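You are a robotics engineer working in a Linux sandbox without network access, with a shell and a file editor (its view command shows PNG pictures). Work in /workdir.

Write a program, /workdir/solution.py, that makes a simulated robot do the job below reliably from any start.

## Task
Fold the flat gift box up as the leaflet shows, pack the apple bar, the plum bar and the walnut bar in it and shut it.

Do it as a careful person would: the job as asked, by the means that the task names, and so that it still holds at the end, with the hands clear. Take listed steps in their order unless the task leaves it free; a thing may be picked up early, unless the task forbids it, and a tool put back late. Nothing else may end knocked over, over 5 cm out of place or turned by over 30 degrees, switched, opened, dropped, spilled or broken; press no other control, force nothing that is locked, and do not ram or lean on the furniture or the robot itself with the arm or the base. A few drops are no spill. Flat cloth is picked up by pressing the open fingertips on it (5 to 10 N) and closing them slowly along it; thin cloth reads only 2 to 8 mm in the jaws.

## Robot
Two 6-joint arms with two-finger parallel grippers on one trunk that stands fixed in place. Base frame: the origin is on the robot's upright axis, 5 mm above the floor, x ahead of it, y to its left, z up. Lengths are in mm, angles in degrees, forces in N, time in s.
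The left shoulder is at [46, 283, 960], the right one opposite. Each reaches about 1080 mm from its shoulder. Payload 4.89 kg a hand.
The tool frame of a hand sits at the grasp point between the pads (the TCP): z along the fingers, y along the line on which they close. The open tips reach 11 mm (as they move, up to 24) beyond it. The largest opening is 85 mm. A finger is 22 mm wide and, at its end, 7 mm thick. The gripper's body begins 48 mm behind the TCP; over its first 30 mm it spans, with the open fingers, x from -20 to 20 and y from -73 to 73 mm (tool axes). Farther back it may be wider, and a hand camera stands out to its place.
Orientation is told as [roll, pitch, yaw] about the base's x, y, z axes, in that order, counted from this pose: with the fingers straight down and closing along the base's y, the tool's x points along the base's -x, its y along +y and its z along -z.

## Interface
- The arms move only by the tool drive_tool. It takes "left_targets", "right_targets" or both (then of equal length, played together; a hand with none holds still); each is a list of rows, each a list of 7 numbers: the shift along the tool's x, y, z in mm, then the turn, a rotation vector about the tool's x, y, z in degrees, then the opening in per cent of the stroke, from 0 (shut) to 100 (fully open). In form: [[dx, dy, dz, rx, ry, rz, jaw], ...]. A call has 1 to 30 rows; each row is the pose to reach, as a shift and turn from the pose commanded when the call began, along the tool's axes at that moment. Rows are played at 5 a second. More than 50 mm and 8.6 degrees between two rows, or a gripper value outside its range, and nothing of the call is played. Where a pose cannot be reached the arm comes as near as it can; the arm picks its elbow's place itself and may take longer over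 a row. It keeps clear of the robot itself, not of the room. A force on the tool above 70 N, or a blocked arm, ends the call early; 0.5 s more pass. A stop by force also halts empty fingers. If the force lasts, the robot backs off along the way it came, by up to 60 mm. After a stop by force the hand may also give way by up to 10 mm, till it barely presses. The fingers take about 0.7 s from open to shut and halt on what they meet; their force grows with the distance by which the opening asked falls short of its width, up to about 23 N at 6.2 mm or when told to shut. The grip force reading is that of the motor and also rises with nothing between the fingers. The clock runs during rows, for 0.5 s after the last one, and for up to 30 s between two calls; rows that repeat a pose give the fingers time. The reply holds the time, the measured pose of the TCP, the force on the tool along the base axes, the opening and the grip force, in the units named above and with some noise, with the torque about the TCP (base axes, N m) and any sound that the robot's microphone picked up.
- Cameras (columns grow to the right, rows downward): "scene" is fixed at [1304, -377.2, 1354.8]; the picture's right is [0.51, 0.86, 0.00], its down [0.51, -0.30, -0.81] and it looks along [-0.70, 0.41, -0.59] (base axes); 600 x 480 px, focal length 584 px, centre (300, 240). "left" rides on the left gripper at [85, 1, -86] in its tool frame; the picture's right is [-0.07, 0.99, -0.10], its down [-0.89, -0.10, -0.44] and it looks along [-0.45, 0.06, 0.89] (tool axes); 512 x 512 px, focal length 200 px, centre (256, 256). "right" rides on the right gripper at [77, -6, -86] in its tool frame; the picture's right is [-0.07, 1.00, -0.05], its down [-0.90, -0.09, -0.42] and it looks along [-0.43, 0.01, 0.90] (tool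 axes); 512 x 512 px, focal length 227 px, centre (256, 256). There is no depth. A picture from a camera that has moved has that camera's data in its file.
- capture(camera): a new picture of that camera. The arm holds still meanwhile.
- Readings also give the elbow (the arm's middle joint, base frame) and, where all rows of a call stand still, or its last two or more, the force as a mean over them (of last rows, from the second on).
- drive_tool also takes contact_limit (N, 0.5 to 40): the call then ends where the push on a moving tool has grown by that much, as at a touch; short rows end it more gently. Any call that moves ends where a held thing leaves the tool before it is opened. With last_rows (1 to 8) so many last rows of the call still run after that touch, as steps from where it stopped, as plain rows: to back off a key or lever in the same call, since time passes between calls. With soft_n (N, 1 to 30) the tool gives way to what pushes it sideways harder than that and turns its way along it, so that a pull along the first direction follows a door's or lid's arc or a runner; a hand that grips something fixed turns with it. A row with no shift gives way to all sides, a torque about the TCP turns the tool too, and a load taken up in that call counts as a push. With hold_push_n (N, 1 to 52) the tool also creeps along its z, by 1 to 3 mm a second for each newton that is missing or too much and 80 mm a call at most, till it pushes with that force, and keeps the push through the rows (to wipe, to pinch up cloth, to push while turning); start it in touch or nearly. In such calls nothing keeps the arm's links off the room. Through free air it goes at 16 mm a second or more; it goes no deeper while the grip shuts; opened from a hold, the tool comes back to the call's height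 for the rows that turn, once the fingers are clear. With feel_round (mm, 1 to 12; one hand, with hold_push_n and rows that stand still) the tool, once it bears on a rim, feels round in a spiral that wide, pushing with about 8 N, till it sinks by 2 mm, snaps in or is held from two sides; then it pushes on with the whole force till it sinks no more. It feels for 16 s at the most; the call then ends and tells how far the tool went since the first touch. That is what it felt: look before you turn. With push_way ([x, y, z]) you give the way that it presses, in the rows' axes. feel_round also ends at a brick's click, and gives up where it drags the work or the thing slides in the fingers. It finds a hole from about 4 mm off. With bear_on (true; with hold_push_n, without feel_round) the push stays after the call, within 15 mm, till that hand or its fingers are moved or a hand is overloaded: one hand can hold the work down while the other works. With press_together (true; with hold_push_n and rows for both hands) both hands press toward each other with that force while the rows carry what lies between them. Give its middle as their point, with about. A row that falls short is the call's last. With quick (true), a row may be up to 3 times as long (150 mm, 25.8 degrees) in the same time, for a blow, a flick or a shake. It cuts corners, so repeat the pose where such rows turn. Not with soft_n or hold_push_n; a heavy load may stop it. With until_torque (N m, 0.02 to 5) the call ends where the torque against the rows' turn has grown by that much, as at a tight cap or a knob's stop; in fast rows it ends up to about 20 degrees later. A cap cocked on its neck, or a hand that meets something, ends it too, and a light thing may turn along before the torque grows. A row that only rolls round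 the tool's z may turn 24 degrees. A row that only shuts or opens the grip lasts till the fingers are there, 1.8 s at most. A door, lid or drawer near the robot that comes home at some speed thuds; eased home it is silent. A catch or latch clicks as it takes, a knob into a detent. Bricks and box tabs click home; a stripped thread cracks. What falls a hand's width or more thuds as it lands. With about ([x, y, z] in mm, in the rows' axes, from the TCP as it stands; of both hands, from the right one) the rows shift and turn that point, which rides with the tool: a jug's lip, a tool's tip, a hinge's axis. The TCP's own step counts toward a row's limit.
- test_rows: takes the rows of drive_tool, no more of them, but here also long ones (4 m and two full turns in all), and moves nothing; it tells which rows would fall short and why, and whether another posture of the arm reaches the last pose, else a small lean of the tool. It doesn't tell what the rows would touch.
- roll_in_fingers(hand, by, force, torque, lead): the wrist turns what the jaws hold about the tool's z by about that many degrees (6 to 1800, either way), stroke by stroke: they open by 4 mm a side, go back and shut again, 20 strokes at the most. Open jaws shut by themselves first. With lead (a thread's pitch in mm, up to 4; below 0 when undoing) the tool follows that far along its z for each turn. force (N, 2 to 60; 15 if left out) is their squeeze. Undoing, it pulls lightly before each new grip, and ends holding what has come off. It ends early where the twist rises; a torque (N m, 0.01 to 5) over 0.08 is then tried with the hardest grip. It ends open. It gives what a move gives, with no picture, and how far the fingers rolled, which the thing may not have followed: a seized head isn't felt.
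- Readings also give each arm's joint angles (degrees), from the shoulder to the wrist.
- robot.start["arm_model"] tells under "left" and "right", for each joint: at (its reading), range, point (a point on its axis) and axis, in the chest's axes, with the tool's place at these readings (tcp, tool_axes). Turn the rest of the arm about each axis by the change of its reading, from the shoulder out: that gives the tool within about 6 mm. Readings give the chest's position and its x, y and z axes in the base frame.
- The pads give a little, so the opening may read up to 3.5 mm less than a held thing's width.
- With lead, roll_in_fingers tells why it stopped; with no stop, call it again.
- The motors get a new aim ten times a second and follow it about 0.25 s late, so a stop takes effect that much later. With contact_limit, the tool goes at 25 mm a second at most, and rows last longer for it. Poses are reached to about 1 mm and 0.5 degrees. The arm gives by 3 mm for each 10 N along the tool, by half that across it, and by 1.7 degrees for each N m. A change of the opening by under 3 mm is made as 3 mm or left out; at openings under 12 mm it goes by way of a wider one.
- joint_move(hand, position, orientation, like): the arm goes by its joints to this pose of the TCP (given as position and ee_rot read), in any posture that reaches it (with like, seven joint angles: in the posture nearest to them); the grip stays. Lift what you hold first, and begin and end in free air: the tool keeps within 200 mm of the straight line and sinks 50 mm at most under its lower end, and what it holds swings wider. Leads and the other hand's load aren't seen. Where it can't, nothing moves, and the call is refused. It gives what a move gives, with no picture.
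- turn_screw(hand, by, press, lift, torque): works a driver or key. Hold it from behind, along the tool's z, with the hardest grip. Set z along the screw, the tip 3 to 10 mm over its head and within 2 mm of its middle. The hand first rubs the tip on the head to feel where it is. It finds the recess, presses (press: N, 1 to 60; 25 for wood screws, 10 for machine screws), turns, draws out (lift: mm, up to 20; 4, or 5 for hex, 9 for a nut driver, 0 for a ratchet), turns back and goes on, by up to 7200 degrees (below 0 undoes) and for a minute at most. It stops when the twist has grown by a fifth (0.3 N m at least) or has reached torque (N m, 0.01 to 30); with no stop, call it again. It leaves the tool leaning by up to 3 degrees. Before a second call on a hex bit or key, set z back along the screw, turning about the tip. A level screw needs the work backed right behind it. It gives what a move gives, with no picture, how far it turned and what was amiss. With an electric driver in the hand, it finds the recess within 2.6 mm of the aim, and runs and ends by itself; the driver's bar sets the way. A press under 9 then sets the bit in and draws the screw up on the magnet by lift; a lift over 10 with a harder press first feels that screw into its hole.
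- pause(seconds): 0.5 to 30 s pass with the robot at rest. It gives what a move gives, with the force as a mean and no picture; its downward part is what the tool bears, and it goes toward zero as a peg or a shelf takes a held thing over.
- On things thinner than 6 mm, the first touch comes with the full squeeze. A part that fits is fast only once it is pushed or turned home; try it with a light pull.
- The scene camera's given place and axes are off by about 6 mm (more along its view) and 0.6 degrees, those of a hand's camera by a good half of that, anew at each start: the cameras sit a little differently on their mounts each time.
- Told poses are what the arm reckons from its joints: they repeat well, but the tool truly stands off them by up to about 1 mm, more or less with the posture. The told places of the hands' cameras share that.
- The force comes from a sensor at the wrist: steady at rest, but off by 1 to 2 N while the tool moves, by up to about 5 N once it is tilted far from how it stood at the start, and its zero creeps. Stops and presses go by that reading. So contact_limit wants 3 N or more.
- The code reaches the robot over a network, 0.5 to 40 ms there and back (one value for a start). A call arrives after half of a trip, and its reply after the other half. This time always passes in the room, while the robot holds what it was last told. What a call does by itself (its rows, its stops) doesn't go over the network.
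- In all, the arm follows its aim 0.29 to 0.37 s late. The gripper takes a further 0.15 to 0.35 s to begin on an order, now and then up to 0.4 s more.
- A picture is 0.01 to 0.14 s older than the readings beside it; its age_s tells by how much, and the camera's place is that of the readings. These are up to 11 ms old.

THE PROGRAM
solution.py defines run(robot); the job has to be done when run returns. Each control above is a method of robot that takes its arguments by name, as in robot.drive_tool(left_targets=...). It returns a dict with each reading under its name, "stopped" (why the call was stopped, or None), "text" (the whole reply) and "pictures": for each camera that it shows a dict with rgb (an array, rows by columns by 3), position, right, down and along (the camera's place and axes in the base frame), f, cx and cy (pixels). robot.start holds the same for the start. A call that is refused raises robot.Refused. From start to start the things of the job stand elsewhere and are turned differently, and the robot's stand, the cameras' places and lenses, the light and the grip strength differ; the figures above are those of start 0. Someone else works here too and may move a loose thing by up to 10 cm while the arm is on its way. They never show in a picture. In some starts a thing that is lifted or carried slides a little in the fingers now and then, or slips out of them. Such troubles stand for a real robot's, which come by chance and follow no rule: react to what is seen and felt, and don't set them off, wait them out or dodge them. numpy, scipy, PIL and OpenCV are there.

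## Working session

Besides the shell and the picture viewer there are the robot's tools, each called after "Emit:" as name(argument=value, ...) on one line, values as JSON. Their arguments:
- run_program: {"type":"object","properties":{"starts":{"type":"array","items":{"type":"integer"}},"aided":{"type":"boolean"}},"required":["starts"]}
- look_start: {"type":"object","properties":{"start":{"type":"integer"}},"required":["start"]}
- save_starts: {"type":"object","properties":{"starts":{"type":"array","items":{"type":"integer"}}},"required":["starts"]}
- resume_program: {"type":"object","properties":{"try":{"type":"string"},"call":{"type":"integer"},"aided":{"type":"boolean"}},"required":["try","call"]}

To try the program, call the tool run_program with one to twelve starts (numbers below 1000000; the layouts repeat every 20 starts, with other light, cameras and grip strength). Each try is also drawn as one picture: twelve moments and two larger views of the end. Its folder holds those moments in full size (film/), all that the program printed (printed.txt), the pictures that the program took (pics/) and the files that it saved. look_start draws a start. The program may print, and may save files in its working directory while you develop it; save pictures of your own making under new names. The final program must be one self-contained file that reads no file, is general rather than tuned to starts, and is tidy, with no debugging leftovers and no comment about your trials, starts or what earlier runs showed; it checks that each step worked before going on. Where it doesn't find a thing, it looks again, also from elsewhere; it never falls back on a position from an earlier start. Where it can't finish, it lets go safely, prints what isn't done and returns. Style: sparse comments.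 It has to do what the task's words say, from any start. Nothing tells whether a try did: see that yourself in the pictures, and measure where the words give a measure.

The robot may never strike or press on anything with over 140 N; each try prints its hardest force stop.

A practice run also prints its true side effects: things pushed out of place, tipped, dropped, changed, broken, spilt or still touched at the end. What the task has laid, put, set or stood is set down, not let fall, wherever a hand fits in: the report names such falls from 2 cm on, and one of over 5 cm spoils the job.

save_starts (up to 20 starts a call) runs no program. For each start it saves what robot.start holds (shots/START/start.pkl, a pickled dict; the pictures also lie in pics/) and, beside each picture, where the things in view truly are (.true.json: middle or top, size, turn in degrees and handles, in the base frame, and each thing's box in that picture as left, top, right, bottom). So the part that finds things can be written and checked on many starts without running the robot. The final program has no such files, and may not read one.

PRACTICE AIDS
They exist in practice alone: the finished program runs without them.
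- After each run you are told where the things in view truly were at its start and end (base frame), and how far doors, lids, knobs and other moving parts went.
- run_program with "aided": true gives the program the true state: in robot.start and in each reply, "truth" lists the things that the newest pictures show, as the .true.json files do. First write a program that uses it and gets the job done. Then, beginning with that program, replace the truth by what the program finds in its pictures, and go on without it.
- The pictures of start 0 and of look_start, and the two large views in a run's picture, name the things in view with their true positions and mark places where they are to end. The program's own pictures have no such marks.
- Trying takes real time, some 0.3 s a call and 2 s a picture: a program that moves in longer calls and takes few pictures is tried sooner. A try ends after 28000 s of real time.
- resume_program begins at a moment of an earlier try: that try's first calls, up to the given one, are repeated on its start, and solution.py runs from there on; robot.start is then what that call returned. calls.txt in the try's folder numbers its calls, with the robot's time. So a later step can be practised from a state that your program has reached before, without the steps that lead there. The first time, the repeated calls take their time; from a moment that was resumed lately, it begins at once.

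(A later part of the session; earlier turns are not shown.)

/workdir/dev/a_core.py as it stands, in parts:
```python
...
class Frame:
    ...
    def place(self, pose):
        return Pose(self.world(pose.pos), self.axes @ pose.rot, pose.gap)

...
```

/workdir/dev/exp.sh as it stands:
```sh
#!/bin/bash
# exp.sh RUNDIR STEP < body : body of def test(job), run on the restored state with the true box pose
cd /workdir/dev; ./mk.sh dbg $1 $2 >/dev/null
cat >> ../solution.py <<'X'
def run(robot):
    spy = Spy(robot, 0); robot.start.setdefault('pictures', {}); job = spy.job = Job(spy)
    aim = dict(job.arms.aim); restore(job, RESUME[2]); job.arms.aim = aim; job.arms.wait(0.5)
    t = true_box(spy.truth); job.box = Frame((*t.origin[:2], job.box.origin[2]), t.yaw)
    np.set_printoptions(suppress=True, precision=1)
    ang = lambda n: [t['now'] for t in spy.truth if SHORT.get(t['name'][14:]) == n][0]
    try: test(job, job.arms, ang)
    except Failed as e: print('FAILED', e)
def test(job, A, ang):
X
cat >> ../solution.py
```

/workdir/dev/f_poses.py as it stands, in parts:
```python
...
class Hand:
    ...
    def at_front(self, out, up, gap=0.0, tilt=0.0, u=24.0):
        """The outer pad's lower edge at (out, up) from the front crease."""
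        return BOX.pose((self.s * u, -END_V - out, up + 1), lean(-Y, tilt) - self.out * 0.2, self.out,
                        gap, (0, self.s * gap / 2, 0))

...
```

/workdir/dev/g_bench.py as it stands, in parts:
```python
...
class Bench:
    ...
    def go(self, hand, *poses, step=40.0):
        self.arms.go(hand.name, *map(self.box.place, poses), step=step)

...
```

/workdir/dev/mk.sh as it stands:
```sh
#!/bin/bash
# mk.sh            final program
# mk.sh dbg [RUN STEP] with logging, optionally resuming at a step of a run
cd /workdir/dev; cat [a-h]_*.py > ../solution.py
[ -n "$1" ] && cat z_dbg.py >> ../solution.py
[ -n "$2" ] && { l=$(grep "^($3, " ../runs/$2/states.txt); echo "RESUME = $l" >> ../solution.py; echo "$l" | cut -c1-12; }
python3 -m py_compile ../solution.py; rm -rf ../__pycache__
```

Emit:
run_program(starts=[28,31,35,18,25,30,22,23], aided=true)

```text
start 28: the program ran to its end; ended at 655 s after 378 calls; force stops 0; side effects: none; picture: runs/045_start28/film.png
truly, at the start (base frame, mm): flat gift box middle [423.0, -217.0, 748.0], turned -105.0 degrees; apple bar middle [453.0, 5.0, 756.0], turned 150.0 degrees; flat gift box inside top [425.0, -217.0, 750.0], turned -105.0 degrees; plum bar middle [786.0, -59.0, 756.0], turned 142.0 degrees; walnut bar middle [618.0, -29.0, 756.0], turned -169.0 degrees; leaflet middle [599.0, 165.0, 879.0], turned -16.0 degrees; flat gift box right back ear middle [502.0, -347.0, 748.0], turned to 0.0 degrees (shut 90.0, open 0.0); flat gift box right lid wing middle [610.0, -366.0, 748.0], turned to 0.0 degrees (shut 90.0, open 0.0); flat gift box right side middle [396.0, -319.0, 748.0], turned to 0.0 degrees (shut 90.0, open 0.0); flat gift box back wall middle [530.0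, -246.0, 748.0], turned to -0.0 degrees (shut 90.0, open 0.0); flat gift box lid middle [632.0, -273.0, 748.0], turned to 0.0 degrees (shut 90.0, open 0.0); flat gift box lid flap middle [730.0, -299.0, 748.0], turned to 0.0 degrees (shut 90.0, open 0.0); flat gift box right front ear middle [287.0, -290.0, 748.0], turned to -0.0 degrees (shut 90.0, open 0.0); flat gift box left lid wing middle [660.0, -181.0, 748.0], turned to 0.0 degrees (shut 90.0, open 0.0); flat gift box left back ear middle [557.0, -144.0, 748.0], turned to 0.0 degrees (shut 90.0, open 0.0); flat gift box front wall middle [316.0, -188.0, 748.0], turned to -0.0 degrees (shut 90.0, open 0.0)
truly, at the end (base frame, mm): flat gift box inside top [470.0, -191.0, 750.0], turned -109.0 degrees; flat gift box right lid wing middle [445.0, -265.0, 777.0], turned to 87.8 degrees (shut 90.0, open 0.0); flat gift box right side middle [442.0, -268.0, 772.0], turned to 89.6 degrees (shut 90.0, open 0.0); leaflet middle [599.0, 165.0, 879.0], turned -16.0 degrees; flat gift box lid middle [473.0, -192.0, 796.0], turned to 89.9 degrees (shut 90.0, open 0.0); flat gift box back wall middle [550.0, -218.0, 772.0], turned to 90.5 degrees (shut 90.0, open 0.0); flat gift box wall top middle [389.0, -164.0, 796.0], turned to 90.3 degrees (shut 90.0, open 0.0); flat gift box lid flap middle [396.0, -166.0, 776.0], turned to 90.4 degrees (shut 90.0, open 0.0); flat gift box inner wall middle [393.0, -165.0, 773.0], turned to 88.8 degrees (shut 90.0, open 0.0)
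truly, parts that move: flat gift box right back ear turns from 90 (shut) to 0 (open) degrees: 0 at the start, -59 to 161.3 on the way, 91 at the end; flat gift box right lid wing turns from 90 (shut) to 0 (open) degrees: 0 at the start, 0 to 139.9 on the way, 87.8 at the end; flat gift box right side turns from 90 (shut) to 0 (open) degrees: 0 at the start, 0 to 154.8 on the way, 89.6 at the end; flat gift box back wall turns from 90 (shut) to 0 (open) degrees: -0 at the start, -0.1 to 90.6 on the way, 90.5 at the end; flat gift box lid turns from 90 (shut) to 0 (open) degrees: 0 at the start, -1.3 to 89.9 on the way, 89.9 at the end; flat gift box lid flap turns from 90 (shut) to 0 (open) degrees: 0 at the start, 0 to 139.9 on the way, 90.4 at the end; flat gift box right front ear turns from 90 (shut) to 0 (open) degrees: -0 at the start, -59.1 to 153.6 on the way, 89.6 at the end; flat gift box left lid wing turns from 90 (shut) to 0 (open) degrees: 0 at the start, 0 to 135.3 on the way, 87.9 at the end

start 31: the program ran to its end; ended at 298 s after 192 calls; force stops 0; side effects: none; picture: runs/045_start31/film.png
truly, at the start (base frame, mm): flat gift box middle [548.0, -312.0, 738.0], turned -100.0 degrees; apple bar middle [699.0, -55.0, 745.0], turned -141.0 degrees; flat gift box inside top [549.0, -313.0, 740.0], turned -100.0 degrees; plum bar middle [512.0, -19.0, 745.0], turned 166.0 degrees; walnut bar middle [909.0, -127.0, 745.0], turned 55.0 degrees; leaflet middle [672.0, 117.0, 869.0], turned -8.0 degrees; flat gift box right back ear middle [639.0, -435.0, 738.0], turned to 0.0 degrees (shut 90.0, open 0.0); flat gift box right lid wing middle [748.0, -444.0, 738.0], turned to 0.0 degrees (shut 90.0, open 0.0); flat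 gift box back wall middle [657.0, -331.0, 738.0], turned to -0.0 degrees (shut 90.0, open 0.0); flat gift box lid middle [761.0, -349.0, 738.0], turned to 0.0 degrees (shut 90.0, open 0.0); flat gift box right side middle [530.0, -417.0, 738.0], turned to 0.0 degrees (shut 90.0, open 0.0); flat gift box lid flap middle [860.0, -366.0, 738.0], turned to 0.0 degrees (shut 90.0, open 0.0); flat gift box left back ear middle [674.0, -227.0, 738.0], turned to 0.0 degrees (shut 90.0, open 0.0); flat gift box left lid wing middle [780.0, -255.0, 738.0], turned to 0.0 degrees (shut 90.0, open 0.0); flat gift box left side middle [566.0, -208.0, 738.0], turned to 0.0 degrees (shut 90.0, open 0.0); flat gift box left front ear middle [455.0, -189.0, 738.0], turned to -0.0 degrees (shut 90.0, open 0.0)
truly, at the end (base frame, mm): flat gift box middle [552.0, -311.0, 738.0], turned -101.0 degrees; apple bar middle [699.0, -55.0, 745.0], turned -141.0 degrees; flat gift box inside top [553.0, -311.0, 740.0], turned -101.0 degrees; plum bar middle [512.0, -19.0, 745.0], turned 166.0 degrees; walnut bar middle [909.0, -127.0, 745.0], turned 55.0 degrees; flat gift box inner wall middle [458.0, -292.0, 796.0], turned to 36.5 degrees (shut 90.0, open 0.0); flat gift box right front ear middle [458.0, -346.0, 762.0], turned to 87.3 degrees (shut 90.0, open 0.0); flat gift box right side middle [535.0, -391.0, 762.0], turned to 90.0 degrees (shut 90.0, open 0.0); flat gift box wall top middle [438.0, -288.0, 779.0], turned to 56.9 degrees (shut 90.0, open 0.0); flat gift box front wall middle [452.0, -291.0, 757.0], turned to 50.9 degrees (shut 90.0, open 0.0); flat gift box right back ear middle [621.0, -381.0, 762.0], turned to 92.7 degrees (shut 90.0, open 0.0); flat gift box left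 front ear middle [479.0, -243.0, 762.0], turned to 87.1 degrees (shut 90.0, open 0.0); flat gift box left side middle [568.0, -231.0, 762.0], turned to 89.8 degrees (shut 90.0, open 0.0); flat gift box left back ear middle [643.0, -274.0, 762.0], turned to 92.4 degrees (shut 90.0, open 0.0); flat gift box back wall middle [660.0, -333.0, 738.0], turned to -0.0 degrees (shut 90.0, open 0.0)
truly, parts that move: flat gift box right back ear turns from 90 (shut) to 0 (open) degrees: 0 at the start, -59.4 to 162.5 on the way, 92.7 at the end; flat gift box right lid wing turns from 90 (shut) to 0 (open) degrees: 0 at the start, 0 to 0.1 on the way, 0.1 at the end; flat gift box back wall turns from 90 (shut) to 0 (open) degrees: -0 at the start, -0.1 to 3.5 on the way, -0 at the end; flat gift box lid turns from 90 (shut) to 0 (open) degrees: 0 at the start, 0 to 2.9 on the way, 0 at the end; flat gift box right side turns from 90 (shut) to 0 (open) degrees: 0 at the start, 0 to 154.9 on the way, 90 at the end; flat gift box lid flap turns from 90 (shut) to 0 (open) degrees: 0 at the start, 0 to 0 on the way, 0 at the end; flat gift box left back ear turns from 90 (shut) to 0 (open) degrees: 0 at the start, -54.4 to 160.6 on the way, 92.4 at the end; flat gift box left lid wing turns from 90 (shut) to 0 (open) degrees: 0 at the start, 0 to 0 on the way, 0 at the end
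FAILED the tabs did not click home

start 35: the program ran to its end; ended at 674 s after 387 calls; force stops 0; side effects: none; picture: runs/045_start35/film.png
truly, at the start (base frame, mm): flat gift box middle [377.0, -64.0, 739.0], turned -73.0 degrees; apple bar middle [514.0, 144.0, 746.0], turned -164.0 degrees; flat gift box inside top [379.0, -64.0, 740.0], turned -73.0 degrees; plum bar middle [781.0, 73.0, 746.0], turned 79.0 degrees; walnut bar middle [628.0, 162.0, 746.0], turned -177.0 degrees; leaflet middle [511.0, 327.0, 870.0], turned 1.0 degrees; flat gift box right lid wing middle [615.0, -93.0, 739.0], turned to 0.0 degrees (shut 90.0, open 0.0); flat gift box right back ear middle [513.0, -133.0, 739.0], turned to 0.0 degrees (shut 90.0, open 0.0); flat gift box left side middle [347.0, 37.0, 739.0], turned to 0.0 degrees (shut 90.0, open 0.0); flat gift box left back ear middle [452.0, 68.0, 739.0], turned to 0.0 degrees (shut 90.0, open 0.0); flat gift box lid middle [584.0, -2.0, 739.0], turned to 0.0 degrees (shut 90.0, open 0.0); flat gift box back wall middle [483.0, -32.0, 739.0], turned to -0.0 degrees (shut 90.0, open 0.0); flat gift box left front ear middle [239.0, 4.0, 739.0], turned to -0.0 degrees (shut 90.0, open 0.0); flat gift box right side middle [408.0, -165.0, 739.0], turned to 0.0 degrees (shut 90.0, open 0.0); flat gift box lid flap middle [681.0, 27.0, 739.0], turned to 0.0 degrees (shut 90.0, open 0.0); flat gift box left lid wing middle [560.0, 91.0, 739.0], turned to 0.0 degrees (shut 90.0, open 0.0)
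truly, at the end (base frame, mm): flat gift box inside top [508.0, -132.0, 740.0], turned -64.0 degrees; leaflet middle [511.0, 327.0, 870.0], turned 1.0 degrees; flat gift box wall top middle [432.0, -169.0, 787.0], turned to 89.5 degrees (shut 90.0, open 0.0); flat gift box right lid wing middle [543.0, -201.0, 767.0], turned to 87.9 degrees (shut 90.0, open 0.0); flat gift box right side middle [543.0, -205.0, 763.0], turned to 90.5 degrees (shut 90.0, open 0.0); flat gift box front wall middle [429.0, -171.0, 763.0], turned to 89.4 degrees (shut 90.0, open 0.0)
truly, parts that move: flat gift box right lid wing turns from 90 (shut) to 0 (open) degrees: 0 at the start, 0 to 142.5 on the way, 87.9 at the end; flat gift box right back ear turns from 90 (shut) to 0 (open) degrees: 0 at the start, -62.9 to 161.5 on the way, 91.2 at the end; flat gift box left side turns from 90 (shut) to 0 (open) degrees: 0 at the start, 0 to 156.1 on the way, 89.9 at the end; flat gift box left back ear turns from 90 (shut) to 0 (open) degrees: 0 at the start, -63.3 to 162.1 on the way, 92.4 at the end; flat gift box lid turns from 90 (shut) to 0 (open) degrees: 0 at the start, -1.2 to 90.7 on the way, 90.7 at the end; flat gift box back wall turns from 90 (shut) to 0 (open) degrees: -0 at the start, -0.1 to 90.6 on the way, 90.3 at the end; flat gift box left front ear turns from 90 (shut) to 0 (open) degrees: -0 at the start, -63.3 to 153.5 on the way, 89.6 at the end; flat gift box right side turns from 90 (shut) to 0 (open) degrees: 0 at the start, 0 to 156 on the way, 90.5 at the end

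start 18: the program ran to its end; ended at 636 s after 363 calls; force stops 0; side effects: none; picture: runs/045_start18/film.png
truly, at the start (base frame, mm): flat gift box middle [548.0, -170.0, 740.0], turned -105.0 degrees; apple bar middle [569.0, 24.0, 748.0], turned -90.0 degrees; flat gift box inside top [550.0, -171.0, 742.0], turned -105.0 degrees; plum bar middle [818.0, -31.0, 748.0], turned 1.0 degrees; walnut bar middle [436.0, 95.0, 748.0], turned 164.0 degrees; leaflet middle [690.0, 184.0, 872.0], turned -12.0 degrees; flat gift box right back ear middle [628.0, -301.0, 740.0], turned to 0.0 degrees (shut 90.0, open 0.0); flat gift box right side middle [521.0, -272.0, 740.0], turned to 0.0 degrees (shut 90.0, open 0.0); flat gift box right lid wing middle [736.0, -320.0, 740.0], turned to 0.0 degrees (shut 90.0, open 0.0); flat gift box back wall middle [655.0, -199.0, 740.0], turned to -0.0 degrees (shut 90.0, open 0.0); flat gift box lid middle [757.0, -227.0, 740.0], turned to 0.0 degrees (shut 90.0, open 0.0); flat gift box right front ear middle [412.0, -243.0, 740.0], turned to -0.0 degrees (shut 90.0, open 0.0); flat gift box front wall middle [442.0, -142.0, 740.0], turned to -0.0 degrees (shut 90.0, open 0.0); flat gift box lid flap middle [855.0, -253.0, 740.0], turned to 0.0 degrees (shut 90.0, open 0.0); flat gift box left back ear middle [682.0, -97.0, 740.0], turned to 0.0 degrees (shut 90.0, open 0.0); flat gift box wall top middle [415.0, -134.0, 740.0], turned to -0.0 degrees (shut 90.0, open 0.0)
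truly, at the end (base frame, mm): flat gift box inside top [505.0, -165.0, 742.0], turned -105.0 degrees; flat gift box right lid wing middle [484.0, -240.0, 769.0], turned to 87.9 degrees (shut 90.0, open 0.0); flat gift box right side middle [482.0, -243.0, 765.0], turned to 90.1 degrees (shut 90.0, open 0.0); leaflet middle [690.0, 184.0, 872.0], turned -12.0 degrees; flat gift box lid middle [507.0, -165.0, 788.0], turned to 90.1 degrees (shut 90.0, open 0.0)
truly, parts that move: flat gift box right back ear turns from 90 (shut) to 0 (open) degrees: 0 at the start, -64.1 to 162.1 on the way, 91.3 at the end; flat gift box right side turns from 90 (shut) to 0 (open) degrees: 0 at the start, 0 to 156.3 on the way, 90.1 at the end; flat gift box right lid wing turns from 90 (shut) to 0 (open) degrees: 0 at the start, 0 to 145 on the way, 87.9 at the end; flat gift box back wall turns from 90 (shut) to 0 (open) degrees: -0 at the start, -0.1 to 90.6 on the way, 90.4 at the end; flat gift box lid turns from 90 (shut) to 0 (open) degrees: 0 at the start, -1.5 to 90.1 on the way, 90.1 at the end; flat gift box right front ear turns from 90 (shut) to 0 (open) degrees: -0 at the start, -64.1 to 153.1 on the way, 89.6 at the end; flat gift box front wall turns from 90 (shut) to 0 (open) degrees: -0 at the start, -0 to 90.6 on the way, 89.4 at the end; flat gift box lid flap turns from 90 (shut) to 0 (open) degrees: 0 at the start, 0 to 140.4 on the way, 90.2 at the end

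start 25: the program ran to its end; ended at 679 s after 409 calls; force stops 0; side effects: none; picture: runs/045_start25/film.png
truly, at the start (base frame, mm): flat gift box middle [480.0, -259.0, 747.0], turned -80.0 degrees; apple bar middle [624.0, -68.0, 754.0], turned -10.0 degrees; flat gift box inside top [482.0, -259.0, 749.0], turned -80.0 degrees; plum bar middle [366.0, 36.0, 754.0], turned -46.0 degrees; walnut bar middle [751.0, -66.0, 754.0], turned 123.0 degrees; leaflet middle [630.0, 150.0, 878.0], turned -8.0 degrees; flat gift box left lid wing middle [681.0, -128.0, 747.0], turned to 0.0 degrees (shut 90.0, open 0.0); flat gift box left back ear middle [571.0, -137.0, 747.0], turned to 0.0 degrees (shut 90.0, open 0.0); flat gift box right side middle [498.0, -363.0, 747.0], turned to 0.0 degrees (shut 90.0, open 0.0); flat gift box right front ear middle [387.0, -382.0, 747.0], turned to -0.0 degrees (shut 90.0, open 0.0); flat gift box right back ear middle [607.0, -344.0, 747.0], turned to 0.0 degrees (shut 90.0, open 0.0); flat gift box lid middle [694.0, -223.0, 747.0], turned to 0.0 degrees (shut 90.0, open 0.0); flat gift box front wall middle [371.0, -278.0, 747.0], turned to -0.0 degrees (shut 90.0, open 0.0); flat gift box left side middle [463.0, -155.0, 747.0], turned to 0.0 degrees (shut 90.0, open 0.0); flat gift box back wall middle [590.0, -240.0, 747.0], turned to -0.0 degrees (shut 90.0, open 0.0); flat gift box wall top middle [344.0, -282.0, 747.0], turned to -0.0 degrees (shut 90.0, open 0.0)
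truly, at the end (base frame, mm): flat gift box inside top [458.0, -201.0, 749.0], turned -116.0 degrees; flat gift box right lid wing middle [424.0, -271.0, 776.0], turned to 87.7 degrees (shut 90.0, open 0.0); flat gift box right side middle [421.0, -274.0, 771.0], turned to 89.5 degrees (shut 90.0, open 0.0); flat gift box lid middle [461.0, -202.0, 795.0], turned to 90.4 degrees (shut 90.0, open 0.0); flat gift box back wall middle [534.0, -237.0, 771.0], turned to 90.1 degrees (shut 90.0, open 0.0); leaflet middle [630.0, 150.0, 878.0], turned -8.0 degrees; flat gift box wall top middle [381.0, -164.0, 795.0], turned to 88.6 degrees (shut 90.0, open 0.0); flat gift box inner wall middle [384.0, -166.0, 772.0], turned to 90.5 degrees (shut 90.0, open 0.0)
truly, parts that move: flat gift box left lid wing turns from 90 (shut) to 0 (open) degrees: 0 at the start, 0 to 143.5 on the way, 87.9 at the end; flat gift box left back ear turns from 90 (shut) to 0 (open) degrees: 0 at the start, -60.5 to 161.2 on the way, 91.5 at the end; flat gift box right side turns from 90 (shut) to 0 (open) degrees: 0 at the start, 0 to 154.2 on the way, 89.5 at the end; flat gift box right front ear turns from 90 (shut) to 0 (open) degrees: -0 at the start, -57.2 to 152.9 on the way, 89.6 at the end; flat gift box right back ear turns from 90 (shut) to 0 (open) degrees: 0 at the start, -57.1 to 163.4 on the way, 92 at the end; flat gift box lid turns from 90 (shut) to 0 (open) degrees: 0 at the start, -1.5 to 90.4 on the way, 90.4 at the end; flat gift box front wall turns from 90 (shut) to 0 (open) degrees: -0 at the start, -0 to 90.6 on the way, 89.4 at the end; flat gift box left side turns from 90 (shut) to 0 (open) degrees: 0 at the start, 0 to 155.2 on the way, 90.3 at the end

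start 30: the program ran to its end; ended at 630 s after 352 calls; force stops 0; side effects: none; picture: runs/045_start30/film.png
truly, at the start (base frame, mm): flat gift box middle [672.0, -142.0, 737.0], turned -50.0 degrees; apple bar middle [774.0, 172.0, 744.0], turned -2.0 degrees; flat gift box inside top [673.0, -141.0, 739.0], turned -50.0 degrees; plum bar middle [671.0, 85.0, 744.0], turned 11.0 degrees; walnut bar middle [463.0, 65.0, 744.0], turned -169.0 degrees; leaflet middle [612.0, 298.0, 869.0], turned 11.0 degrees; flat gift box inner wall middle [546.0, -249.0, 737.0], turned to 0.0 degrees (shut 90.0, open 0.0); flat gift box wall top middle [566.0, -232.0, 737.0], turned to -0.0 degrees (shut 90.0, open 0.0); flat gift box front wall middle [587.0, -214.0, 737.0], turned to -0.0 degrees (shut 90.0, open 0.0); flat gift box left front ear middle [518.0, -135.0, 737.0], turned to -0.0 degrees (shut 90.0, open 0.0); flat gift box right front ear middle [655.0, -295.0, 737.0], turned to -0.0 degrees (shut 90.0, open 0.0); flat gift box left side middle [603.0, -62.0, 737.0], turned to 0.0 degrees (shut 90.0, open 0.0); flat gift box left back ear middle [687.0, 10.0, 737.0], turned to 0.0 degrees (shut 90.0, open 0.0); flat gift box right side middle [740.0, -222.0, 737.0], turned to 0.0 degrees (shut 90.0, open 0.0); flat gift box left lid wing middle [777.0, 73.0, 737.0], turned to 0.0 degrees (shut 90.0, open 0.0); flat gift box back wall middle [756.0, -70.0, 737.0], turned to -0.0 degrees (shut 90.0, open 0.0)
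truly, at the end (base frame, mm): leaflet middle [612.0, 298.0, 869.0], turned 11.0 degrees; flat gift box wall top middle [462.0, -232.0, 786.0], turned to 86.3 degrees (shut 90.0, open 0.0); flat gift box front wall middle [460.0, -234.0, 762.0], turned to 89.4 degrees (shut 90.0, open 0.0); flat gift box lid flap middle [468.0, -229.0, 765.0], turned to 90.5 degrees (shut 90.0, open 0.0); flat gift box inner wall middle [466.0, -230.0, 762.0], turned to 92.9 degrees (shut 90.0, open 0.0); flat gift box right lid wing middle [575.0, -257.0, 767.0], turned to 87.7 degrees (shut 90.0, open 0.0); flat gift box right side middle [576.0, -261.0, 762.0], turned to 89.2 degrees (shut 90.0, open 0.0); flat gift box lid middle [539.0, -188.0, 785.0], turned to 89.8 degrees (shut 90.0, open 0.0)
truly, parts that move: flat gift box inner wall turns from 90 (shut) to 0 (open) degrees: 0 at the start, 0 to 124.1 on the way, 92.9 at the end; flat gift box wall top turns from 90 (shut) to 0 (open) degrees: -0 at the start, -0 to 89.5 on the way, 86.3 at the end; flat gift box front wall turns from 90 (shut) to 0 (open) degrees: -0 at the start, -0.1 to 90.6 on the way, 89.4 at the end; flat gift box left front ear turns from 90 (shut) to 0 (open) degrees: -0 at the start, -64.2 to 154.3 on the way, 89.6 at the end; flat gift box right front ear turns from 90 (shut) to 0 (open) degrees: -0 at the start, -42.2 to 152 on the way, 89.6 at the end; flat gift box left side turns from 90 (shut) to 0 (open) degrees: 0 at the start, 0 to 156.4 on the way, 90 at the end; flat gift box left back ear turns from 90 (shut) to 0 (open) degrees: 0 at the start, -64.2 to 162.4 on the way, 91.7 at the end; flat gift box right side turns from 90 (shut) to 0 (open) degrees: 0 at the start, 0 to 150.2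 on the way, 89.2 at the end

start 22: the program ran to its end; ended at 598 s after 351 calls; force stops 0; side effects: none; picture: runs/045_start22/film.png
truly, at the start (base frame, mm): flat gift box middle [625.0, -230.0, 751.0], turned 85.0 degrees; apple bar middle [457.0, -8.0, 759.0], turned 15.0 degrees; flat gift box inside top [623.0, -229.0, 753.0], turned 85.0 degrees; plum bar middle [604.0, -49.0, 759.0], turned -26.0 degrees; walnut bar middle [853.0, -88.0, 759.0], turned -36.0 degrees; leaflet middle [658.0, 130.0, 882.0], turned -14.0 degrees; flat gift box left side middle [616.0, -335.0, 751.0], turned to 0.0 degrees (shut 90.0, open 0.0); flat gift box left front ear middle [728.0, -344.0, 751.0], turned to -0.0 degrees (shut 90.0, open 0.0); flat gift box left back ear middle [506.0, -325.0, 751.0], turned to 0.0 degrees (shut 90.0, open 0.0); flat gift box front wall middle [735.0, -239.0, 751.0], turned to -0.0 degrees (shut 90.0, open 0.0); flat gift box right back ear middle [524.0, -115.0, 751.0], turned to 0.0 degrees (shut 90.0, open 0.0); flat gift box wall top middle [762.0, -241.0, 751.0], turned to -0.0 degrees (shut 90.0, open 0.0); flat gift box right side middle [634.0, -124.0, 751.0], turned to 0.0 degrees (shut 90.0, open 0.0); flat gift box back wall middle [514.0, -220.0, 751.0], turned to -0.0 degrees (shut 90.0, open 0.0); flat gift box inner wall middle [789.0, -243.0, 751.0], turned to 0.0 degrees (shut 90.0, open 0.0); flat gift box left lid wing middle [398.0, -306.0, 751.0], turned to 0.0 degrees (shut 90.0, open 0.0)
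truly, at the end (base frame, mm): flat gift box middle [582.0, -199.0, 751.0], turned 78.0 degrees; apple bar middle [623.0, -205.0, 762.0], turned -101.0 degrees; flat gift box inside top [580.0, -199.0, 753.0], turned 78.0 degrees; plum bar middle [590.0, -202.0, 762.0], turned -101.0 degrees; walnut bar middle [540.0, -191.0, 762.0], turned -102.0 degrees; flat gift box left side middle [565.0, -279.0, 775.0], turned to 90.2 degrees (shut 90.0, open 0.0); flat gift box left back ear middle [490.0, -235.0, 775.0], turned to 91.0 degrees (shut 90.0, open 0.0); flat gift box left lid wing middle [352.0, -232.0, 781.0], turned to 79.9 degrees (shut 90.0, open 0.0); leaflet middle [658.0, 130.0, 882.0], turned -14.0 degrees
truly, parts that move: flat gift box left side turns from 90 (shut) to 0 (open) degrees: 0 at the start, 0 to 153.4 on the way, 90.2 at the end; flat gift box left front ear turns from 90 (shut) to 0 (open) degrees: -0 at the start, -54.3 to 153.9 on the way, 89.6 at the end; flat gift box left back ear turns from 90 (shut) to 0 (open) degrees: 0 at the start, -54.3 to 162.8 on the way, 91 at the end; flat gift box front wall turns from 90 (shut) to 0 (open) degrees: -0 at the start, -0 to 90.6 on the way, 89.4 at the end; flat gift box right back ear turns from 90 (shut) to 0 (open) degrees: 0 at the start, -59.7 to 160.6 on the way, 89.5 at the end; flat gift box wall top turns from 90 (shut) to 0 (open) degrees: -0 at the start, -0 to 92.8 on the way, 89.5 at the end; flat gift box right side turns from 90 (shut) to 0 (open) degrees: 0 at the start, 0 to 155 on the way, 90.1 at the end; flat gift box back wall turns from 90 (shut) to 0 (open) degrees: -0 at the start, -1.3 to 89.2 on the way, 5.7 at the end
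FAILED the left hand was held up
Could not take the left hand clear: the left hand was held up.

start 23: the program ran to its end; ended at 635 s after 348 calls; force stops 0; side effects: none; picture: runs/045_start23/film.png
truly, at the start (base frame, mm): flat gift box middle [511.0, -74.0, 742.0], turned -153.0 degrees; apple bar middle [639.0, 59.0, 749.0], turned 119.0 degrees; flat gift box inside top [511.0, -76.0, 744.0], turned -153.0 degrees; plum bar middle [526.0, 163.0, 749.0], turned 148.0 degrees; walnut bar middle [720.0, -5.0, 749.0], turned -109.0 degrees; leaflet middle [709.0, 237.0, 874.0], turned -27.0 degrees; flat gift box lid middle [608.0, -267.0, 742.0], turned to 0.0 degrees (shut 90.0, open 0.0); flat gift box left lid wing middle [695.0, -227.0, 742.0], turned to 0.0 degrees (shut 90.0, open 0.0); flat gift box back wall middle [561.0, -173.0, 742.0], turned to -0.0 degrees (shut 90.0, open 0.0); flat gift box left back ear middle [654.0, -125.0, 742.0], turned to 0.0 degrees (shut 90.0, open 0.0); flat gift box lid flap middle [654.0, -357.0, 742.0], turned to 0.0 degrees (shut 90.0, open 0.0); flat gift box right lid wing middle [524.0, -313.0, 742.0], turned to 0.0 degrees (shut 90.0, open 0.0); flat gift box right back ear middle [466.0, -220.0, 742.0], turned to 0.0 degrees (shut 90.0, open 0.0); flat gift box left side middle [605.0, -27.0, 742.0], turned to 0.0 degrees (shut 90.0, open 0.0); flat gift box left front ear middle [554.0, 74.0, 742.0], turned to -0.0 degrees (shut 90.0, open 0.0); flat gift box right side middle [416.0, -122.0, 742.0], turned to 0.0 degrees (shut 90.0, open 0.0)
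truly, at the end (base frame, mm): flat gift box inside top [492.0, -68.0, 744.0], turned -133.0 degrees; leaflet middle [709.0, 237.0, 874.0], turned -27.0 degrees
truly, parts that move: flat gift box lid turns from 90 (shut) to 0 (open) degrees: 0 at the start, -1.2 to 90.8 on the way, 90.8 at the end; flat gift box left lid wing turns from 90 (shut) to 0 (open) degrees: 0 at the start, 0 to 143.4 on the way, 87.8 at the end; flat gift box back wall turns from 90 (shut) to 0 (open) degrees: -0 at the start, -0.2 to 90.5 on the way, 90.1 at the end; flat gift box left back ear turns from 90 (shut) to 0 (open) degrees: 0 at the start, -51.2 to 160.2 on the way, 91.6 at the end; flat gift box lid flap turns from 90 (shut) to 0 (open) degrees: 0 at the start, 0 to 141.9 on the way, 89.4 at the end; flat gift box right lid wing turns from 90 (shut) to 0 (open) degrees: 0 at the start, 0 to 148.1 on the way, 87.8 at the end; flat gift box right back ear turns from 90 (shut) to 0 (open) degrees: 0 at the start, -65.7 to 164.2 on the way, 90.1 at the end; flat gift box left side turns from 90 (shut) to 0 (open) degrees: 0 at the start, 0 to 152.6 on the way, 89.5 at the end
```

```bash
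cd /workdir; dev/sm; n=$(ls runs | tail -1 | cut -c1-3); grep -c 'LEAF\|leant\|passed its limit' runs/${n}_*/log.txt
```

```text
15:18:13
045_start18 STEP 10 32 DONE END LS=90 LBE=92 LFE=89 RS=90 RFE=90 RBE=91 IW=93 WT=86 FW=89 BW=91 RW=88 FLAP=90 LID=90 LW=88  short:0
045_start22 STEP 9 326 FAILED the left hand was held up END LS=90 LBE=91 LFE=89 RS=90 RFE=89 RBE=89 IW=89 WT=90 FW=89 BW=6 RW=83 FLAP=81 LW=80 LID=-1  short:4
045_start23 STEP 10 30 DONE END LS=90 LBE=92 LFE=89 RS=90 RFE=90 RBE=90 IW=90 WT=89 FW=89 BW=90 RW=88 FLAP=90 LW=88 LID=90  short:0
045_start25 STEP 10 37 DONE END LS=90 LBE=92 LFE=90 RS=90 RBE=92 RFE=90 IW=90 WT=89 FW=89 BW=90 RW=88 LID=90 FLAP=90 LW=88  short:0
045_start28 STEP 10 33 DONE END LS=90 LBE=92 LFE=90 RS=89 RBE=91 RFE=90 IW=88 WT=90 FW=90 LID=90 BW=90 RW=88 FLAP=90 LW=88  short:0
045_start30 STEP 10 31 DONE END RS=89 RBE=92 RFE=89 LS=90 LBE=92 LFE=89 IW=92 WT=86 FW=89 LID=90 BW=90 LW=88 FLAP=91 RW=87  short:0
045_start31 STEP 3 134 FAILED the tabs did not click home END LS=90 LFE=87 LBE=93 RS=89 RFE=87 RBE=93 IW=36 WT=57 FW=51 BW=-0 LID=0  short:0
045_start35 STEP 10 34 DONE END LS=90 LBE=92 LFE=90 RS=90 RBE=91 RFE=90 IW=89 WT=90 FW=90 BW=91 LW=88 FLAP=90 RW=88 LID=90  short:0
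runs/045_start18/log.txt:0
runs/045_start22/log.txt:0
runs/045_start23/log.txt:0
runs/045_start25/log.txt:0
runs/045_start28/log.txt:0
runs/045_start30/log.txt:0
runs/045_start31/log.txt:0
runs/045_start35/log.txt:0
```

```bash
cd /workdir; dev/st 045_start31 3 90 150 | grep -v "agreement\|^[0-9]* hold\|let_go"; echo; dev/st 045_start22 9 30 260; grep "lift_off\| park " runs/045_start22/log.txt | tail -5 | cut -c1-300; echo; grep -h "fold_back" runs/045_start{22,28,30}/log.txt | sed 's/\.[0-9]\([,)]\)/\1/g' | cut -c1-150
```

```text
STEP 3 134 locking the front wall
   track 0.9 err(-0'6,2'0,0'7,0'1)
   track 0.3 err(-0'6,2'0,0'7,0'1)
144 pry 215s l(1,-200,40) F(-1,-0,-0) |
145 approach 216s l(0,-201,2) F(-0,-0,0) |
146 approach 217s l(0,-201,0) F(-0,0,4) |
147 pry 219s l(0,-195,0) F(-1,-14,4) | B(-1,3,2,0d)
148 pry 220s l(1,-194,0) F(-2,-16,4) |
149 pry 225s l(1,-164,45) F(-1,-6,6) | B(1,7,2,0d) IW=46 WT=20
150 pry 226s l(0,-209,52) F(-0,0,0) | IW=20 WT=6
   track 4.7 err(0'1,2'1,0'7,0'1)
154 bend_front 230s l(-23,-210,31) F(0,-0,-0) | B(0,2,2,0d)
155 bend_front 232s l(-23,-136,69) F(-0,-2,-0) | IW=40 WT=18 FW=37
156 bend_front 236s l(-23,-75,77) F(1,-1,3) | IW=41 RS=89 LFE=89 FW=79 RFE=89 LS=89
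157 bend_front 239s l(-23,-59,48) F(1,0,6) | IW=44 WT=70 FW=88
158 bend_front 243s l(-23,-59,47) F(1,0,5) r(26,34,6) F(2,0,39) g23 | IW=42 WT=74
159 bend_front 244s l(-23,-146,100) F(-0,-0,0) | IW=23 WT=39 RFE=86 FW=48 LFE=86
   track 1.2 err(0'4,2'4,0'7,0'3)
   shows inner 0/282
163 clamp_front 247s l(-23,-107,58) F(-1,-1,1) g71 |
164 clamp_front 249s l(-23,-62,70) F(-2,-3,1) g71 | LFE=89 FW=86 RFE=89
165 clamp_front 255s l(-23,-71,60) F(-1,-2,2) g44 | FW=87
166 clamp_front 259s l(-22,-72,38) F(-1,-1,2) g32 | WT=75 IW=36 FW=90 stopped in row 14 (left hand): the held thing left the tool
167 clamp_front 260s l(-23,-74,37) F(0,-1,4) g33 r(26,34,6) F(1,2,39) g22 | WT=79 FW=88
168 clamp_front 262s l(-23,-78,31) F(1,9,19) g17 | WT=96 IW=64 LS=90
170 fold_front 267s r(47,-83,63) F(1,1,0) |
171 fold_front 267s r(47,-84,60) F(1,1,1) |
172 fold_front 268s r(47,-83,57) F(1,1,1) |
173 fold_front 269s r(47,-83,55) F(1,1,3) |
174 fold_front 270s r(47,-83,55) F(1,0,6) |
175 fold_front 271s r(47,-83,54) F(-0,-1,21) |
176 fold_front 272s r(47,-83,54) F(-1,-4,34) |
177 fold_front 273s r(47,-83,54) F(-2,-6,46) |
178 fold_front 274s r(47,-83,54) F(-2,-9,62) |
179 fold_front 275s l(-23,-79,31) F(2,8,18) g17 |
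180 fold_front 276s r(47,-83,54) F(1,-2,60) |
181 fold_front 279s l(-23,-79,32) F(0,1,1) g30 | IW=46
182 fold_front 281s l(-23,-80,31) F(0,1,1) g30 r(47,-83,54) F(0,-2,60) | IW=48 FW=89
183 fold_front 282s r(45,-86,84) F(1,1,0) | B(0,-1,2,1d) WT=93 FW=88
184 fold_front 284s l(-24,-85,79) F(-0,-0,-1) g31 | B(-3,-9,25,-0d,tilt8) WT=74 IW=45 FW=79 BW=3 LID=3
FAILED the tabs did not click home
END LS=90 LFE=87 LBE=93 RS=89 RFE=87 RBE=93 IW=36 WT=57 FW=51 BW=-0 LID=0

STEP 9 326 raising the lid
327 raise_lid 554s r(-45,-83,79) F(-2,1,-1) |
328 raise_lid 558s l(35,303,74) F(0,-0,-0) g50 |
   agreement 0.87
   track 0.6 err(0'2,-0'2,0'5,-0'2)
331 raise_lid 560s r(-45,-83,58) F(-3,0,-1) |
332 raise_lid 561s r(-45,-83,53) F(-3,1,6) |
333 raise_lid 562s r(-45,-83,53) F(-3,3,15) |
334 raise_lid 564s l(35,297,17) F(-1,-2,-0) g3 | FLAP=89
335 raise_lid 567s l(35,195,183) F(1,3,-3) g3 | LID=6 BW=51
336 raise_lid 570s l(35,195,183) F(1,3,-3) g3 r(-45,-83,53) F(-3,3,15) |
337 raise_lid 572s l(35,273,102) F(-0,-1,-2) g3 | B(0,-1,3,-0d,tilt1) a(4,-43,13,-179d,tilt1) p(-1,-9,14,-179d,tilt1) LID=1 BW=22
338 raise_lid 574s l(35,273,103) F(0,1,-2) g30 | FLAP=81 LID=-1 BW=8
339 raise_lid 575s l(35,248,159) F(0,1,-2) g30 |
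340 raise_lid 579s l(25,319,13) F(-0,-0,-0) |
341 raise_lid 581s l(25,245,133) F(-0,0,-1) | LID=4 BW=43 left hand out of reach, approached as far as the arm can: row 9 (row 9: the arm would meet the other arm; short by 3.0 mm and 0.0 degrees)
342 raise_lid 582s l(25,245,133) F(-0,0,-1) | left hand out of reach, approached as far as the arm can: row 1 (row 1: the arm would meet the other arm; short by 21.0 mm and 0.0 degrees)
343 raise_lid 583s l(25,245,133) F(-0,0,-1) | left hand out of reach, approached as far as the arm can: row 1 (row 1: the arm would meet the other arm; short by 39.0 mm and 0.0 degrees)
FAILED the left hand was held up
END LS=90 LBE=91 LFE=89 RS=90 RFE=89 RBE=89 IW=89 WT=90 FW=89 BW=6 RW=83 FLAP=81 LW=80 LID=-1
345 lift_off 586s l(25.3,245.3,132.9) F(-0.1,1.5,0.0) g20 | left hand out of reach, approached as far as the arm can: row 1 (row 1: the arm would meet the other arm; short by 32.0 mm and 0.0 degrees)
346 lift_off 588s r(-45.4,-84.3,54.2) F(-3.3,0.7,-1.2) g20 |
347 lift_off 590s r(-45.5,-83.6,201.3) F(-3.2,1.1,-1.7) g20 |
348 park 594s l(595.1,196.9,316.4) F(-0.3,0.2,-0.8) | B(11,-4,2,-7d) a(8,-45,13,174d) p(8,-12,13,174d) w(15,39,13,173d) BW=6 LID=-1
349 park 598s r(-282.1,125.1,316.8) F(-0.2,0.1,-0.1) |

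218 fold_back 354s l(81,-5,79) F(1,2,-1) g30 |
219 fold_back 356s l(81,-5,27) F(1,2,-1) g30 |
220 fold_back 358s l(81,-4,27) F(2,1,-2) g3 |
221 fold_back 362s l(81,111,95) F(-3,-7,3) g3 | B(-0,86,89,0d,tilt89) BW=89 LBE=91
222 fold_back 365s l(81,111,95) F(-3,-6,3) g3 r(-14,199,7) F(2,3,37) g48 |
223 fold_back 369s l(81,-4,28) F(2,3,-0) g3 | B(0,1,3,0d) BW=0
224 fold_back 372s l(81,-4,28) F(1,4,-0) g3 r(-14,199,7) F(2,3,37) g48 |
225 fold_back 374s l(81,-5,28) F(1,2,-2) g30 |
226 fold_back 376s l(80,-5,79) F(1,1,-2) g30 |
214 fold_back 360s r(81,-5,79) F(1,-1,0) g30 |
215 fold_back 361s r(81,-5,28) F(0,-1,1) g30 |
216 fold_back 363s r(81,-4,27) F(-1,-0,0) g3 | RS=89
217 fold_back 367s r(81,112,93) F(-0,-2,2) g3 | B(-1,86,89,-0d,tilt89) LID=2 BW=87 LBE=92 RBE=91
218 fold_back 370s l(-13,201,7) F(-0,-5,31) g50 r(81,112,93) F(0,-2,1) g3 |
219 fold_back 374s r(81,-3,29) F(-1,3,-0) g3 | B(-0,1,3,-0d,tilt1) LID=0 BW=1
220 fold_back 378s l(-13,201,7) F(-1,-5,31) g50 r(81,-3,29) F(-0,2,0) g3 |
221 fold_back 380s r(81,-4,29) F(0,-1,0) g30 |
222 fold_back 381s r(81,-4,79) F(1,-0,-0) g30 |
194 fold_back 334s l(-82,-4,79) F(1,0,-1) g31 | B(-0,1,2,-0d)
195 fold_back 335s l(-81,-5,27) F(1,1,-1) g31 |
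196 fold_back 337s l(-81,-4,27) F(0,0,-1) g3 | LS=90
197 fold_back 342s l(-81,111,95) F(-3,-4,3) g3 | B(-0,85,89,-0d,tilt89) LID=1 BW=88 RBE=92 LBE=92
198 fold_back 344s l(-81,111,95) F(-3,-4,2) g3 r(15,200,6) F(-5,-3,35) g47 |
199 fold_back 349s l(-81,-4,29) F(1,2,0) g3 | B(-0,1,3,-0d,tilt1) LID=0 BW=1
200 fold_back 352s l(-81,-4,29) F(2,3,0) g3 r(15,200,6) F(-5,-3,36) g47 |
201 fold_back 354s l(-81,-4,28) F(1,0,-1) g30 |
202 fold_back 355s l(-81,-4,79) F(0,0,-1) g30 |
```

```bash
cd /workdir; for d in runs/045_* runs/039_*; do echo "${d#runs/} $(sed -n '/^STEP 3/,/^STEP 4/p' $d/log.txt | grep ' pry \|bend_front\|clamp_front' | grep 'IW=\|WT=\|clamp' | sed -E 's/^[0-9]+ (.)[a-z_]* [0-9]+s [lr]\(([^)]*)\) F\(([^)]*)\)( g[0-9]+)?[^|]*\|/\1\4/; s/ [LR](FE|S|BE)=[0-9]+//g; s/ B\([^)]*\)//; s/ (FW|BW|LID)=-?[0-9]+//g; s/stopped in row ([0-9]+).*left the tool.*/LOST\1/; s/stops so far.*//; s/=//g' | tr '\n' ';')"; done; sed -n '/^STEP 3/,/^STEP 4/p' runs/045_start28/log.txt | grep 'bend_front\|clamp_front' | sed 's/\.[0-9]\([,)]\)/\1/g' | cut -c1-150; ls runs/045_start31/film; sed -n '166,168p' runs/045_start31/calls.txt | cut -c1-300
```

```text
045_start18 p IW55 WT13;p IW25 WT3;b IW48 WT12;b IW104 WT17;b IW59 WT6;c g70;c g71;c g54 IW84 WT-9;c g33 WT7 IW113 LOST14;c g32 IW117;c g12 WT45 IW127;
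045_start22 p IW56 WT15;p IW26 WT3;b IW49 WT14;b IW51;b IW105 WT16;b g21 IW106;b IW59 WT5;c g70;c g71;c g43 IW60;c g32 WT12 IW108 LOST14;c g21;c g10 WT54 IW123;
045_start23 p IW61 WT10;p IW29 WT-0;b IW56 WT11;b IW59;b IW108 WT12;b IW110;b IW61 WT2;c g71;c g71;c g41 IW62;c g32 WT9 IW108 LOST14;c g32 IW113;c g13 WT40 IW128;
045_start25 p IW58 WT11;p IW27 WT-0;b IW52 WT10;b IW108 WT13;b IW110 WT12;b IW61 WT2;c g70;c g70;c g42 IW63;c g32 WT9 IW111;c g12 WT42 IW128;
045_start28 p IW59 WT10;p IW28 WT0;b IW51 WT10;b IW52;b IW106 WT14;b IW109 WT12;b IW60 WT2;c g70;c g70;c g41 IW63;c g33 WT9 IW109;c g13 WT40 IW128;
045_start30 p IW58 WT11;p IW27 WT2;b IW51 WT11;b IW54;b IW106 WT14;b IW60 WT3;c g71;c g71;c g41;c g31 WT10 IW109;c g11 WT50 IW124;
045_start31 p IW46 WT20;p IW20 WT6;b IW40 WT18;b IW41;b IW44 WT70;b IW42 WT74;b IW23 WT39;c g71;c g71;c g44;c g32 WT75 IW36 LOST14;c g33 WT79;c g17 WT96 IW64;
045_start35 p IW56 WT12;p IW26 WT1;b p(-56,356,9,-179d) IW49 WT12;b IW103 WT16;b IW105;b IW58 WT5;c g70;c g70;c g41;c g32 WT13 IW105 LOST14;c g32 IW108;c g11 WT48 IW125;
039_start22 p IW62 WT11;p IW29 WT-0;b IW55 WT10;b IW58;b IW110 WT12;b g22 IW111;b IW62 WT2;c g70;c g70;c g42 IW63;c g33 WT8 IW111;c g9 WT56 IW122;
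039_start23 p IW61 WT10;p IW29 WT-0;b IW55 WT10;b IW56;b IW107 WT12;b IW108;b IW61 WT2;c g71;c g71;c g42;c g33 WT7 IW110 LOST14;c g33 IW112;c g12 WT47 IW125;
039_start26 p IW62 WT10;p IW30 WT-0;b IW55 WT10;b IW58;b IW111 WT12;b g21 IW113;b IW63 WT2;c g71;c g71;c g42 IW65;c g32 WT8 IW113;c g12 WT44 IW128;
039_start27 p IW56 WT14;p IW27 WT2;b IW50 WT12;b IW53;b IW107 WT14;b IW108;b IW60 WT3;c g70;c g70;c g43;c g33 WT10 IW107;c g11 WT47 IW127;
039_start28 p IW60 WT10;p IW28 WT0;b IW52 WT10;b IW106 WT14;b IW108 WT12;b IW60 WT2;c g71;c g71;c g42 IW62;c g33 WT9 IW108;c g14 WT38 IW130;
039_start29 p IW54 WT14;p IW24 WT1;b IW48 WT12;b IW103 WT16;b IW105;b IW58 WT5;c g70;c g70;c g43;c g33 WT13 IW108;c g12 WT43 IW127;
039_start31 p IW55 WT12 ;p IW25 WT3 ;b IW47 WT13 ;b IW48 ;b IW104 WT18 ;b IW106 ;b IW59 WT7 ;c g71 ;c g71 ;c g42 ;c g32 WT14 IW107 ;c g12 WT44 IW127 ;
039_start32 p IW59 WT11;p IW27 WT-0;b IW52 WT10;b IW109 WT13;b IW111 WT12;b IW62 WT2;c g70;c g71;c g43 IW64;c g32 WT9 IW110;c g15 WT32 IW132;
039_start33 p IW54 WT14;p IW25 WT3;b IW48 WT13;b IW104 WT18;b g22 IW106;b IW59 WT7;c g70;c g71;c g43;c g32 WT14 IW107 LOST14;c g21 IW108;c g11 WT50 IW124;
039_start34 p IW59 WT10;p IW28 WT1;b IW54 WT11;b IW108 WT13;b IW109;b IW61 WT2;c g70;c g70;c g41 IW62;c g32 WT10 IW110;c g13 WT40 IW129;
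154 bend_front 250s l(-24,-210,30) F(-0,-0,0) | B(1,0,1,-1d)
155 bend_front 253s l(-23,-137,69) F(-1,-2,0) | IW=51 WT=10 FW=37
156 bend_front 256s l(-23,-76,76) F(-0,-1,3) | IW=52 FW=80
157 bend_front 260s l(-24,-60,47) F(-0,-0,5) | IW=106 WT=14 LFE=90 FW=90
158 bend_front 264s l(-24,-60,47) F(0,0,5) r(26,35,5) F(1,-0,36) g22 | IW=109 WT=12
159 bend_front 266s l(-23,-145,100) F(-0,-0,0) | IW=60 WT=2 FW=51 LFE=88
163 clamp_front 269s l(-23,-107,57) F(1,3,-2) g70 |
164 clamp_front 270s l(-23,-62,69) F(1,0,-2) g70 | LFE=90 FW=90 RFE=90
165 clamp_front 278s l(-23,-72,59) F(1,0,-2) g41 | IW=63
166 clamp_front 281s l(-22,-72,37) F(0,0,2) g33 | WT=9 IW=109
167 clamp_front 284s l(-23,-81,25) F(-1,2,10) g13 | WT=40 IW=128
00_0s.png
01_25s.png
02_39s.png
03_56s.png
04_77s.png
05_96s.png
06_114s.png
07_134s.png
08_174s.png
09_215s.png
10_259s.png
11_298s.png
166 259.4 s drive_tool
167 260.2 s drive_tool
168 262.4 s drive_tool
```

```bash
cd /workdir; for d in runs/045_* runs/039_*; do echo "${d#runs/} $(sed -n '/^STEP 3/,/^STEP 4/p' $d/log.txt | grep ' pry ' | tail -3 | head -2 | sed -E 's/^[0-9]+ pry [0-9]+s//; s/ [LR](FE|S|BE)=[0-9]+//g;  s/stops so far.*//; s/=//g' | tr '\n' ';')"; done; dev/exp.sh 045_start31 3 <<'X'
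    hand, aid = job.lead, job.aid
    A.aim[hand.name] = job.box.place(hand.at_front(1, 19, 8, 0))
    job.go(hand, *[hand.at_front(1, 19, 26, 0)]*3)
    job.go(hand, *[hand.at_front(1, 19, 8, 0)]*3)
    job.go(hand, *[hand.at_front(1, 22, 8, 0)]*3)
    job.go(hand, *[hand.at_front(1, 25, 8, 0)]*3)
    job.go(hand, *[hand.at_front(1, 28, 8, 0)]*3)
    job.go(hand, *[hand.at_front(1, 31, 8, 0)]*3)
X
```

```text
045_start18  l(0.1,-195.7,0.3) F(-1.4,-15.7,6.3) | B(-0,3,2,0d); l(-0.1,-165.5,44.9) F(-0.6,-6.6,7.1) | B(0,5,2,0d) IW55 WT13;
045_start22  r(-0.8,-196.3,0.8) F(0.1,-15.8,-0.6) |; r(-1.3,-166.4,45.4) F(-1.8,-5.5,5.5) | B(-1,2,2,0d) IW56 WT15;
045_start23  l(0.1,-196.8,1.0) F(-1.6,-19.3,5.8) | B(0,2,2,-0d); l(-0.0,-165.3,45.8) F(0.1,-5.8,7.5) | IW61 WT10;
045_start25  l(0.9,-193.3,0.6) F(-0.3,-17.0,3.3) |; l(1.1,-163.8,45.1) F(-1.0,-6.0,6.8) | IW58 WT11;
045_start28  l(0.2,-196.5,0.5) F(-2.5,-17.1,5.5) | B(0,2,1,0d); l(0.0,-165.8,44.7) F(-3.0,-6.7,7.3) | B(0,4,1,-1d) IW59 WT10;
045_start30  r(-0.6,-195.6,-0.6) F(0.8,-15.7,5.4) | B(0,2,1,0d); r(-0.7,-165.8,44.4) F(0.4,-6.1,7.7) | B(0,3,1,0d) IW58 WT11;
045_start31  l(1.1,-194.4,0.2) F(-2.8,-16.3,4.5) |; l(1.0,-164.7,45.1) F(-1.6,-6.6,6.5) | B(1,7,2,0d) IW46 WT20;
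045_start35  l(0.3,-195.2,0.3) F(-0.3,-15.4,3.0) | B(-1,3,2,-1d) p(-54,357,9,-180d); l(-0.1,-166.0,44.8) F(-2.4,-6.3,6.6) | IW56 WT12;
039_start22  r(0.2,-197.4,2.4) F(-1.1,-18.7,-0.2) |; r(-0.2,-165.7,45.9) F(-1.9,-5.1,5.5) | IW62 WT11;
039_start23  l(-0.3,-196.9,0.7) F(-0.8,-20.3,5.5) | B(0,3,2,-0d); l(-0.2,-164.8,45.6) F(-1.0,-6.1,7.5) | IW61 WT10;
039_start26  r(-1.0,-197.7,2.5) F(0.1,-21.6,0.0) |; r(-0.9,-165.9,46.7) F(-2.2,-5.9,6.7) | IW62 WT10;
039_start27  l(-0.1,-196.5,0.5) F(-1.6,-16.0,3.6) | B(0,2,2,-0d); l(0.6,-165.4,43.6) F(-0.4,-3.5,1.2) | IW56 WT14 FW2;
039_start28  l(0.2,-196.6,0.3) F(-3.0,-17.5,5.3) | B(-0,2,2,0d); l(0.2,-165.3,45.5) F(-2.0,-6.3,7.9) | B(-1,4,2,0d) IW60 WT10;
039_start29  l(0.5,-192.5,0.2) F(-1.0,-18.6,3.8) | B(1,6,2,-0d); l(0.4,-163.9,45.0) F(-2.0,-6.7,5.6) | IW54 WT14;
039_start31  l(-0.2,-196.2,0.0) F(-3.4,-17.5,7.9) | ; l(0.1,-165.8,44.3) F(-2.7,-6.6,9.0) | B(1,5,2,0d) IW55 WT12 ;
039_start32  l(0.4,-194.5,0.8) F(-1.2,-17.0,4.2) |; l(0.4,-163.3,45.7) F(-0.5,-5.7,5.8) | B(0,5,2,-0d) IW59 WT11;
039_start33  r(0.5,-194.7,0.4) F(2.1,-14.8,2.9) | B(-0,3,2,0d); r(0.3,-165.7,44.8) F(3.3,-5.5,6.0) | B(-1,5,2,0d) IW54 WT14;
039_start34  l(0.7,-195.1,0.5) F(-2.0,-17.2,6.4) | B(1,3,2,-0d); l(0.7,-164.1,45.1) F(-1.7,-6.9,8.5) | B(0,5,2,-0d) IW59 WT10;
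```

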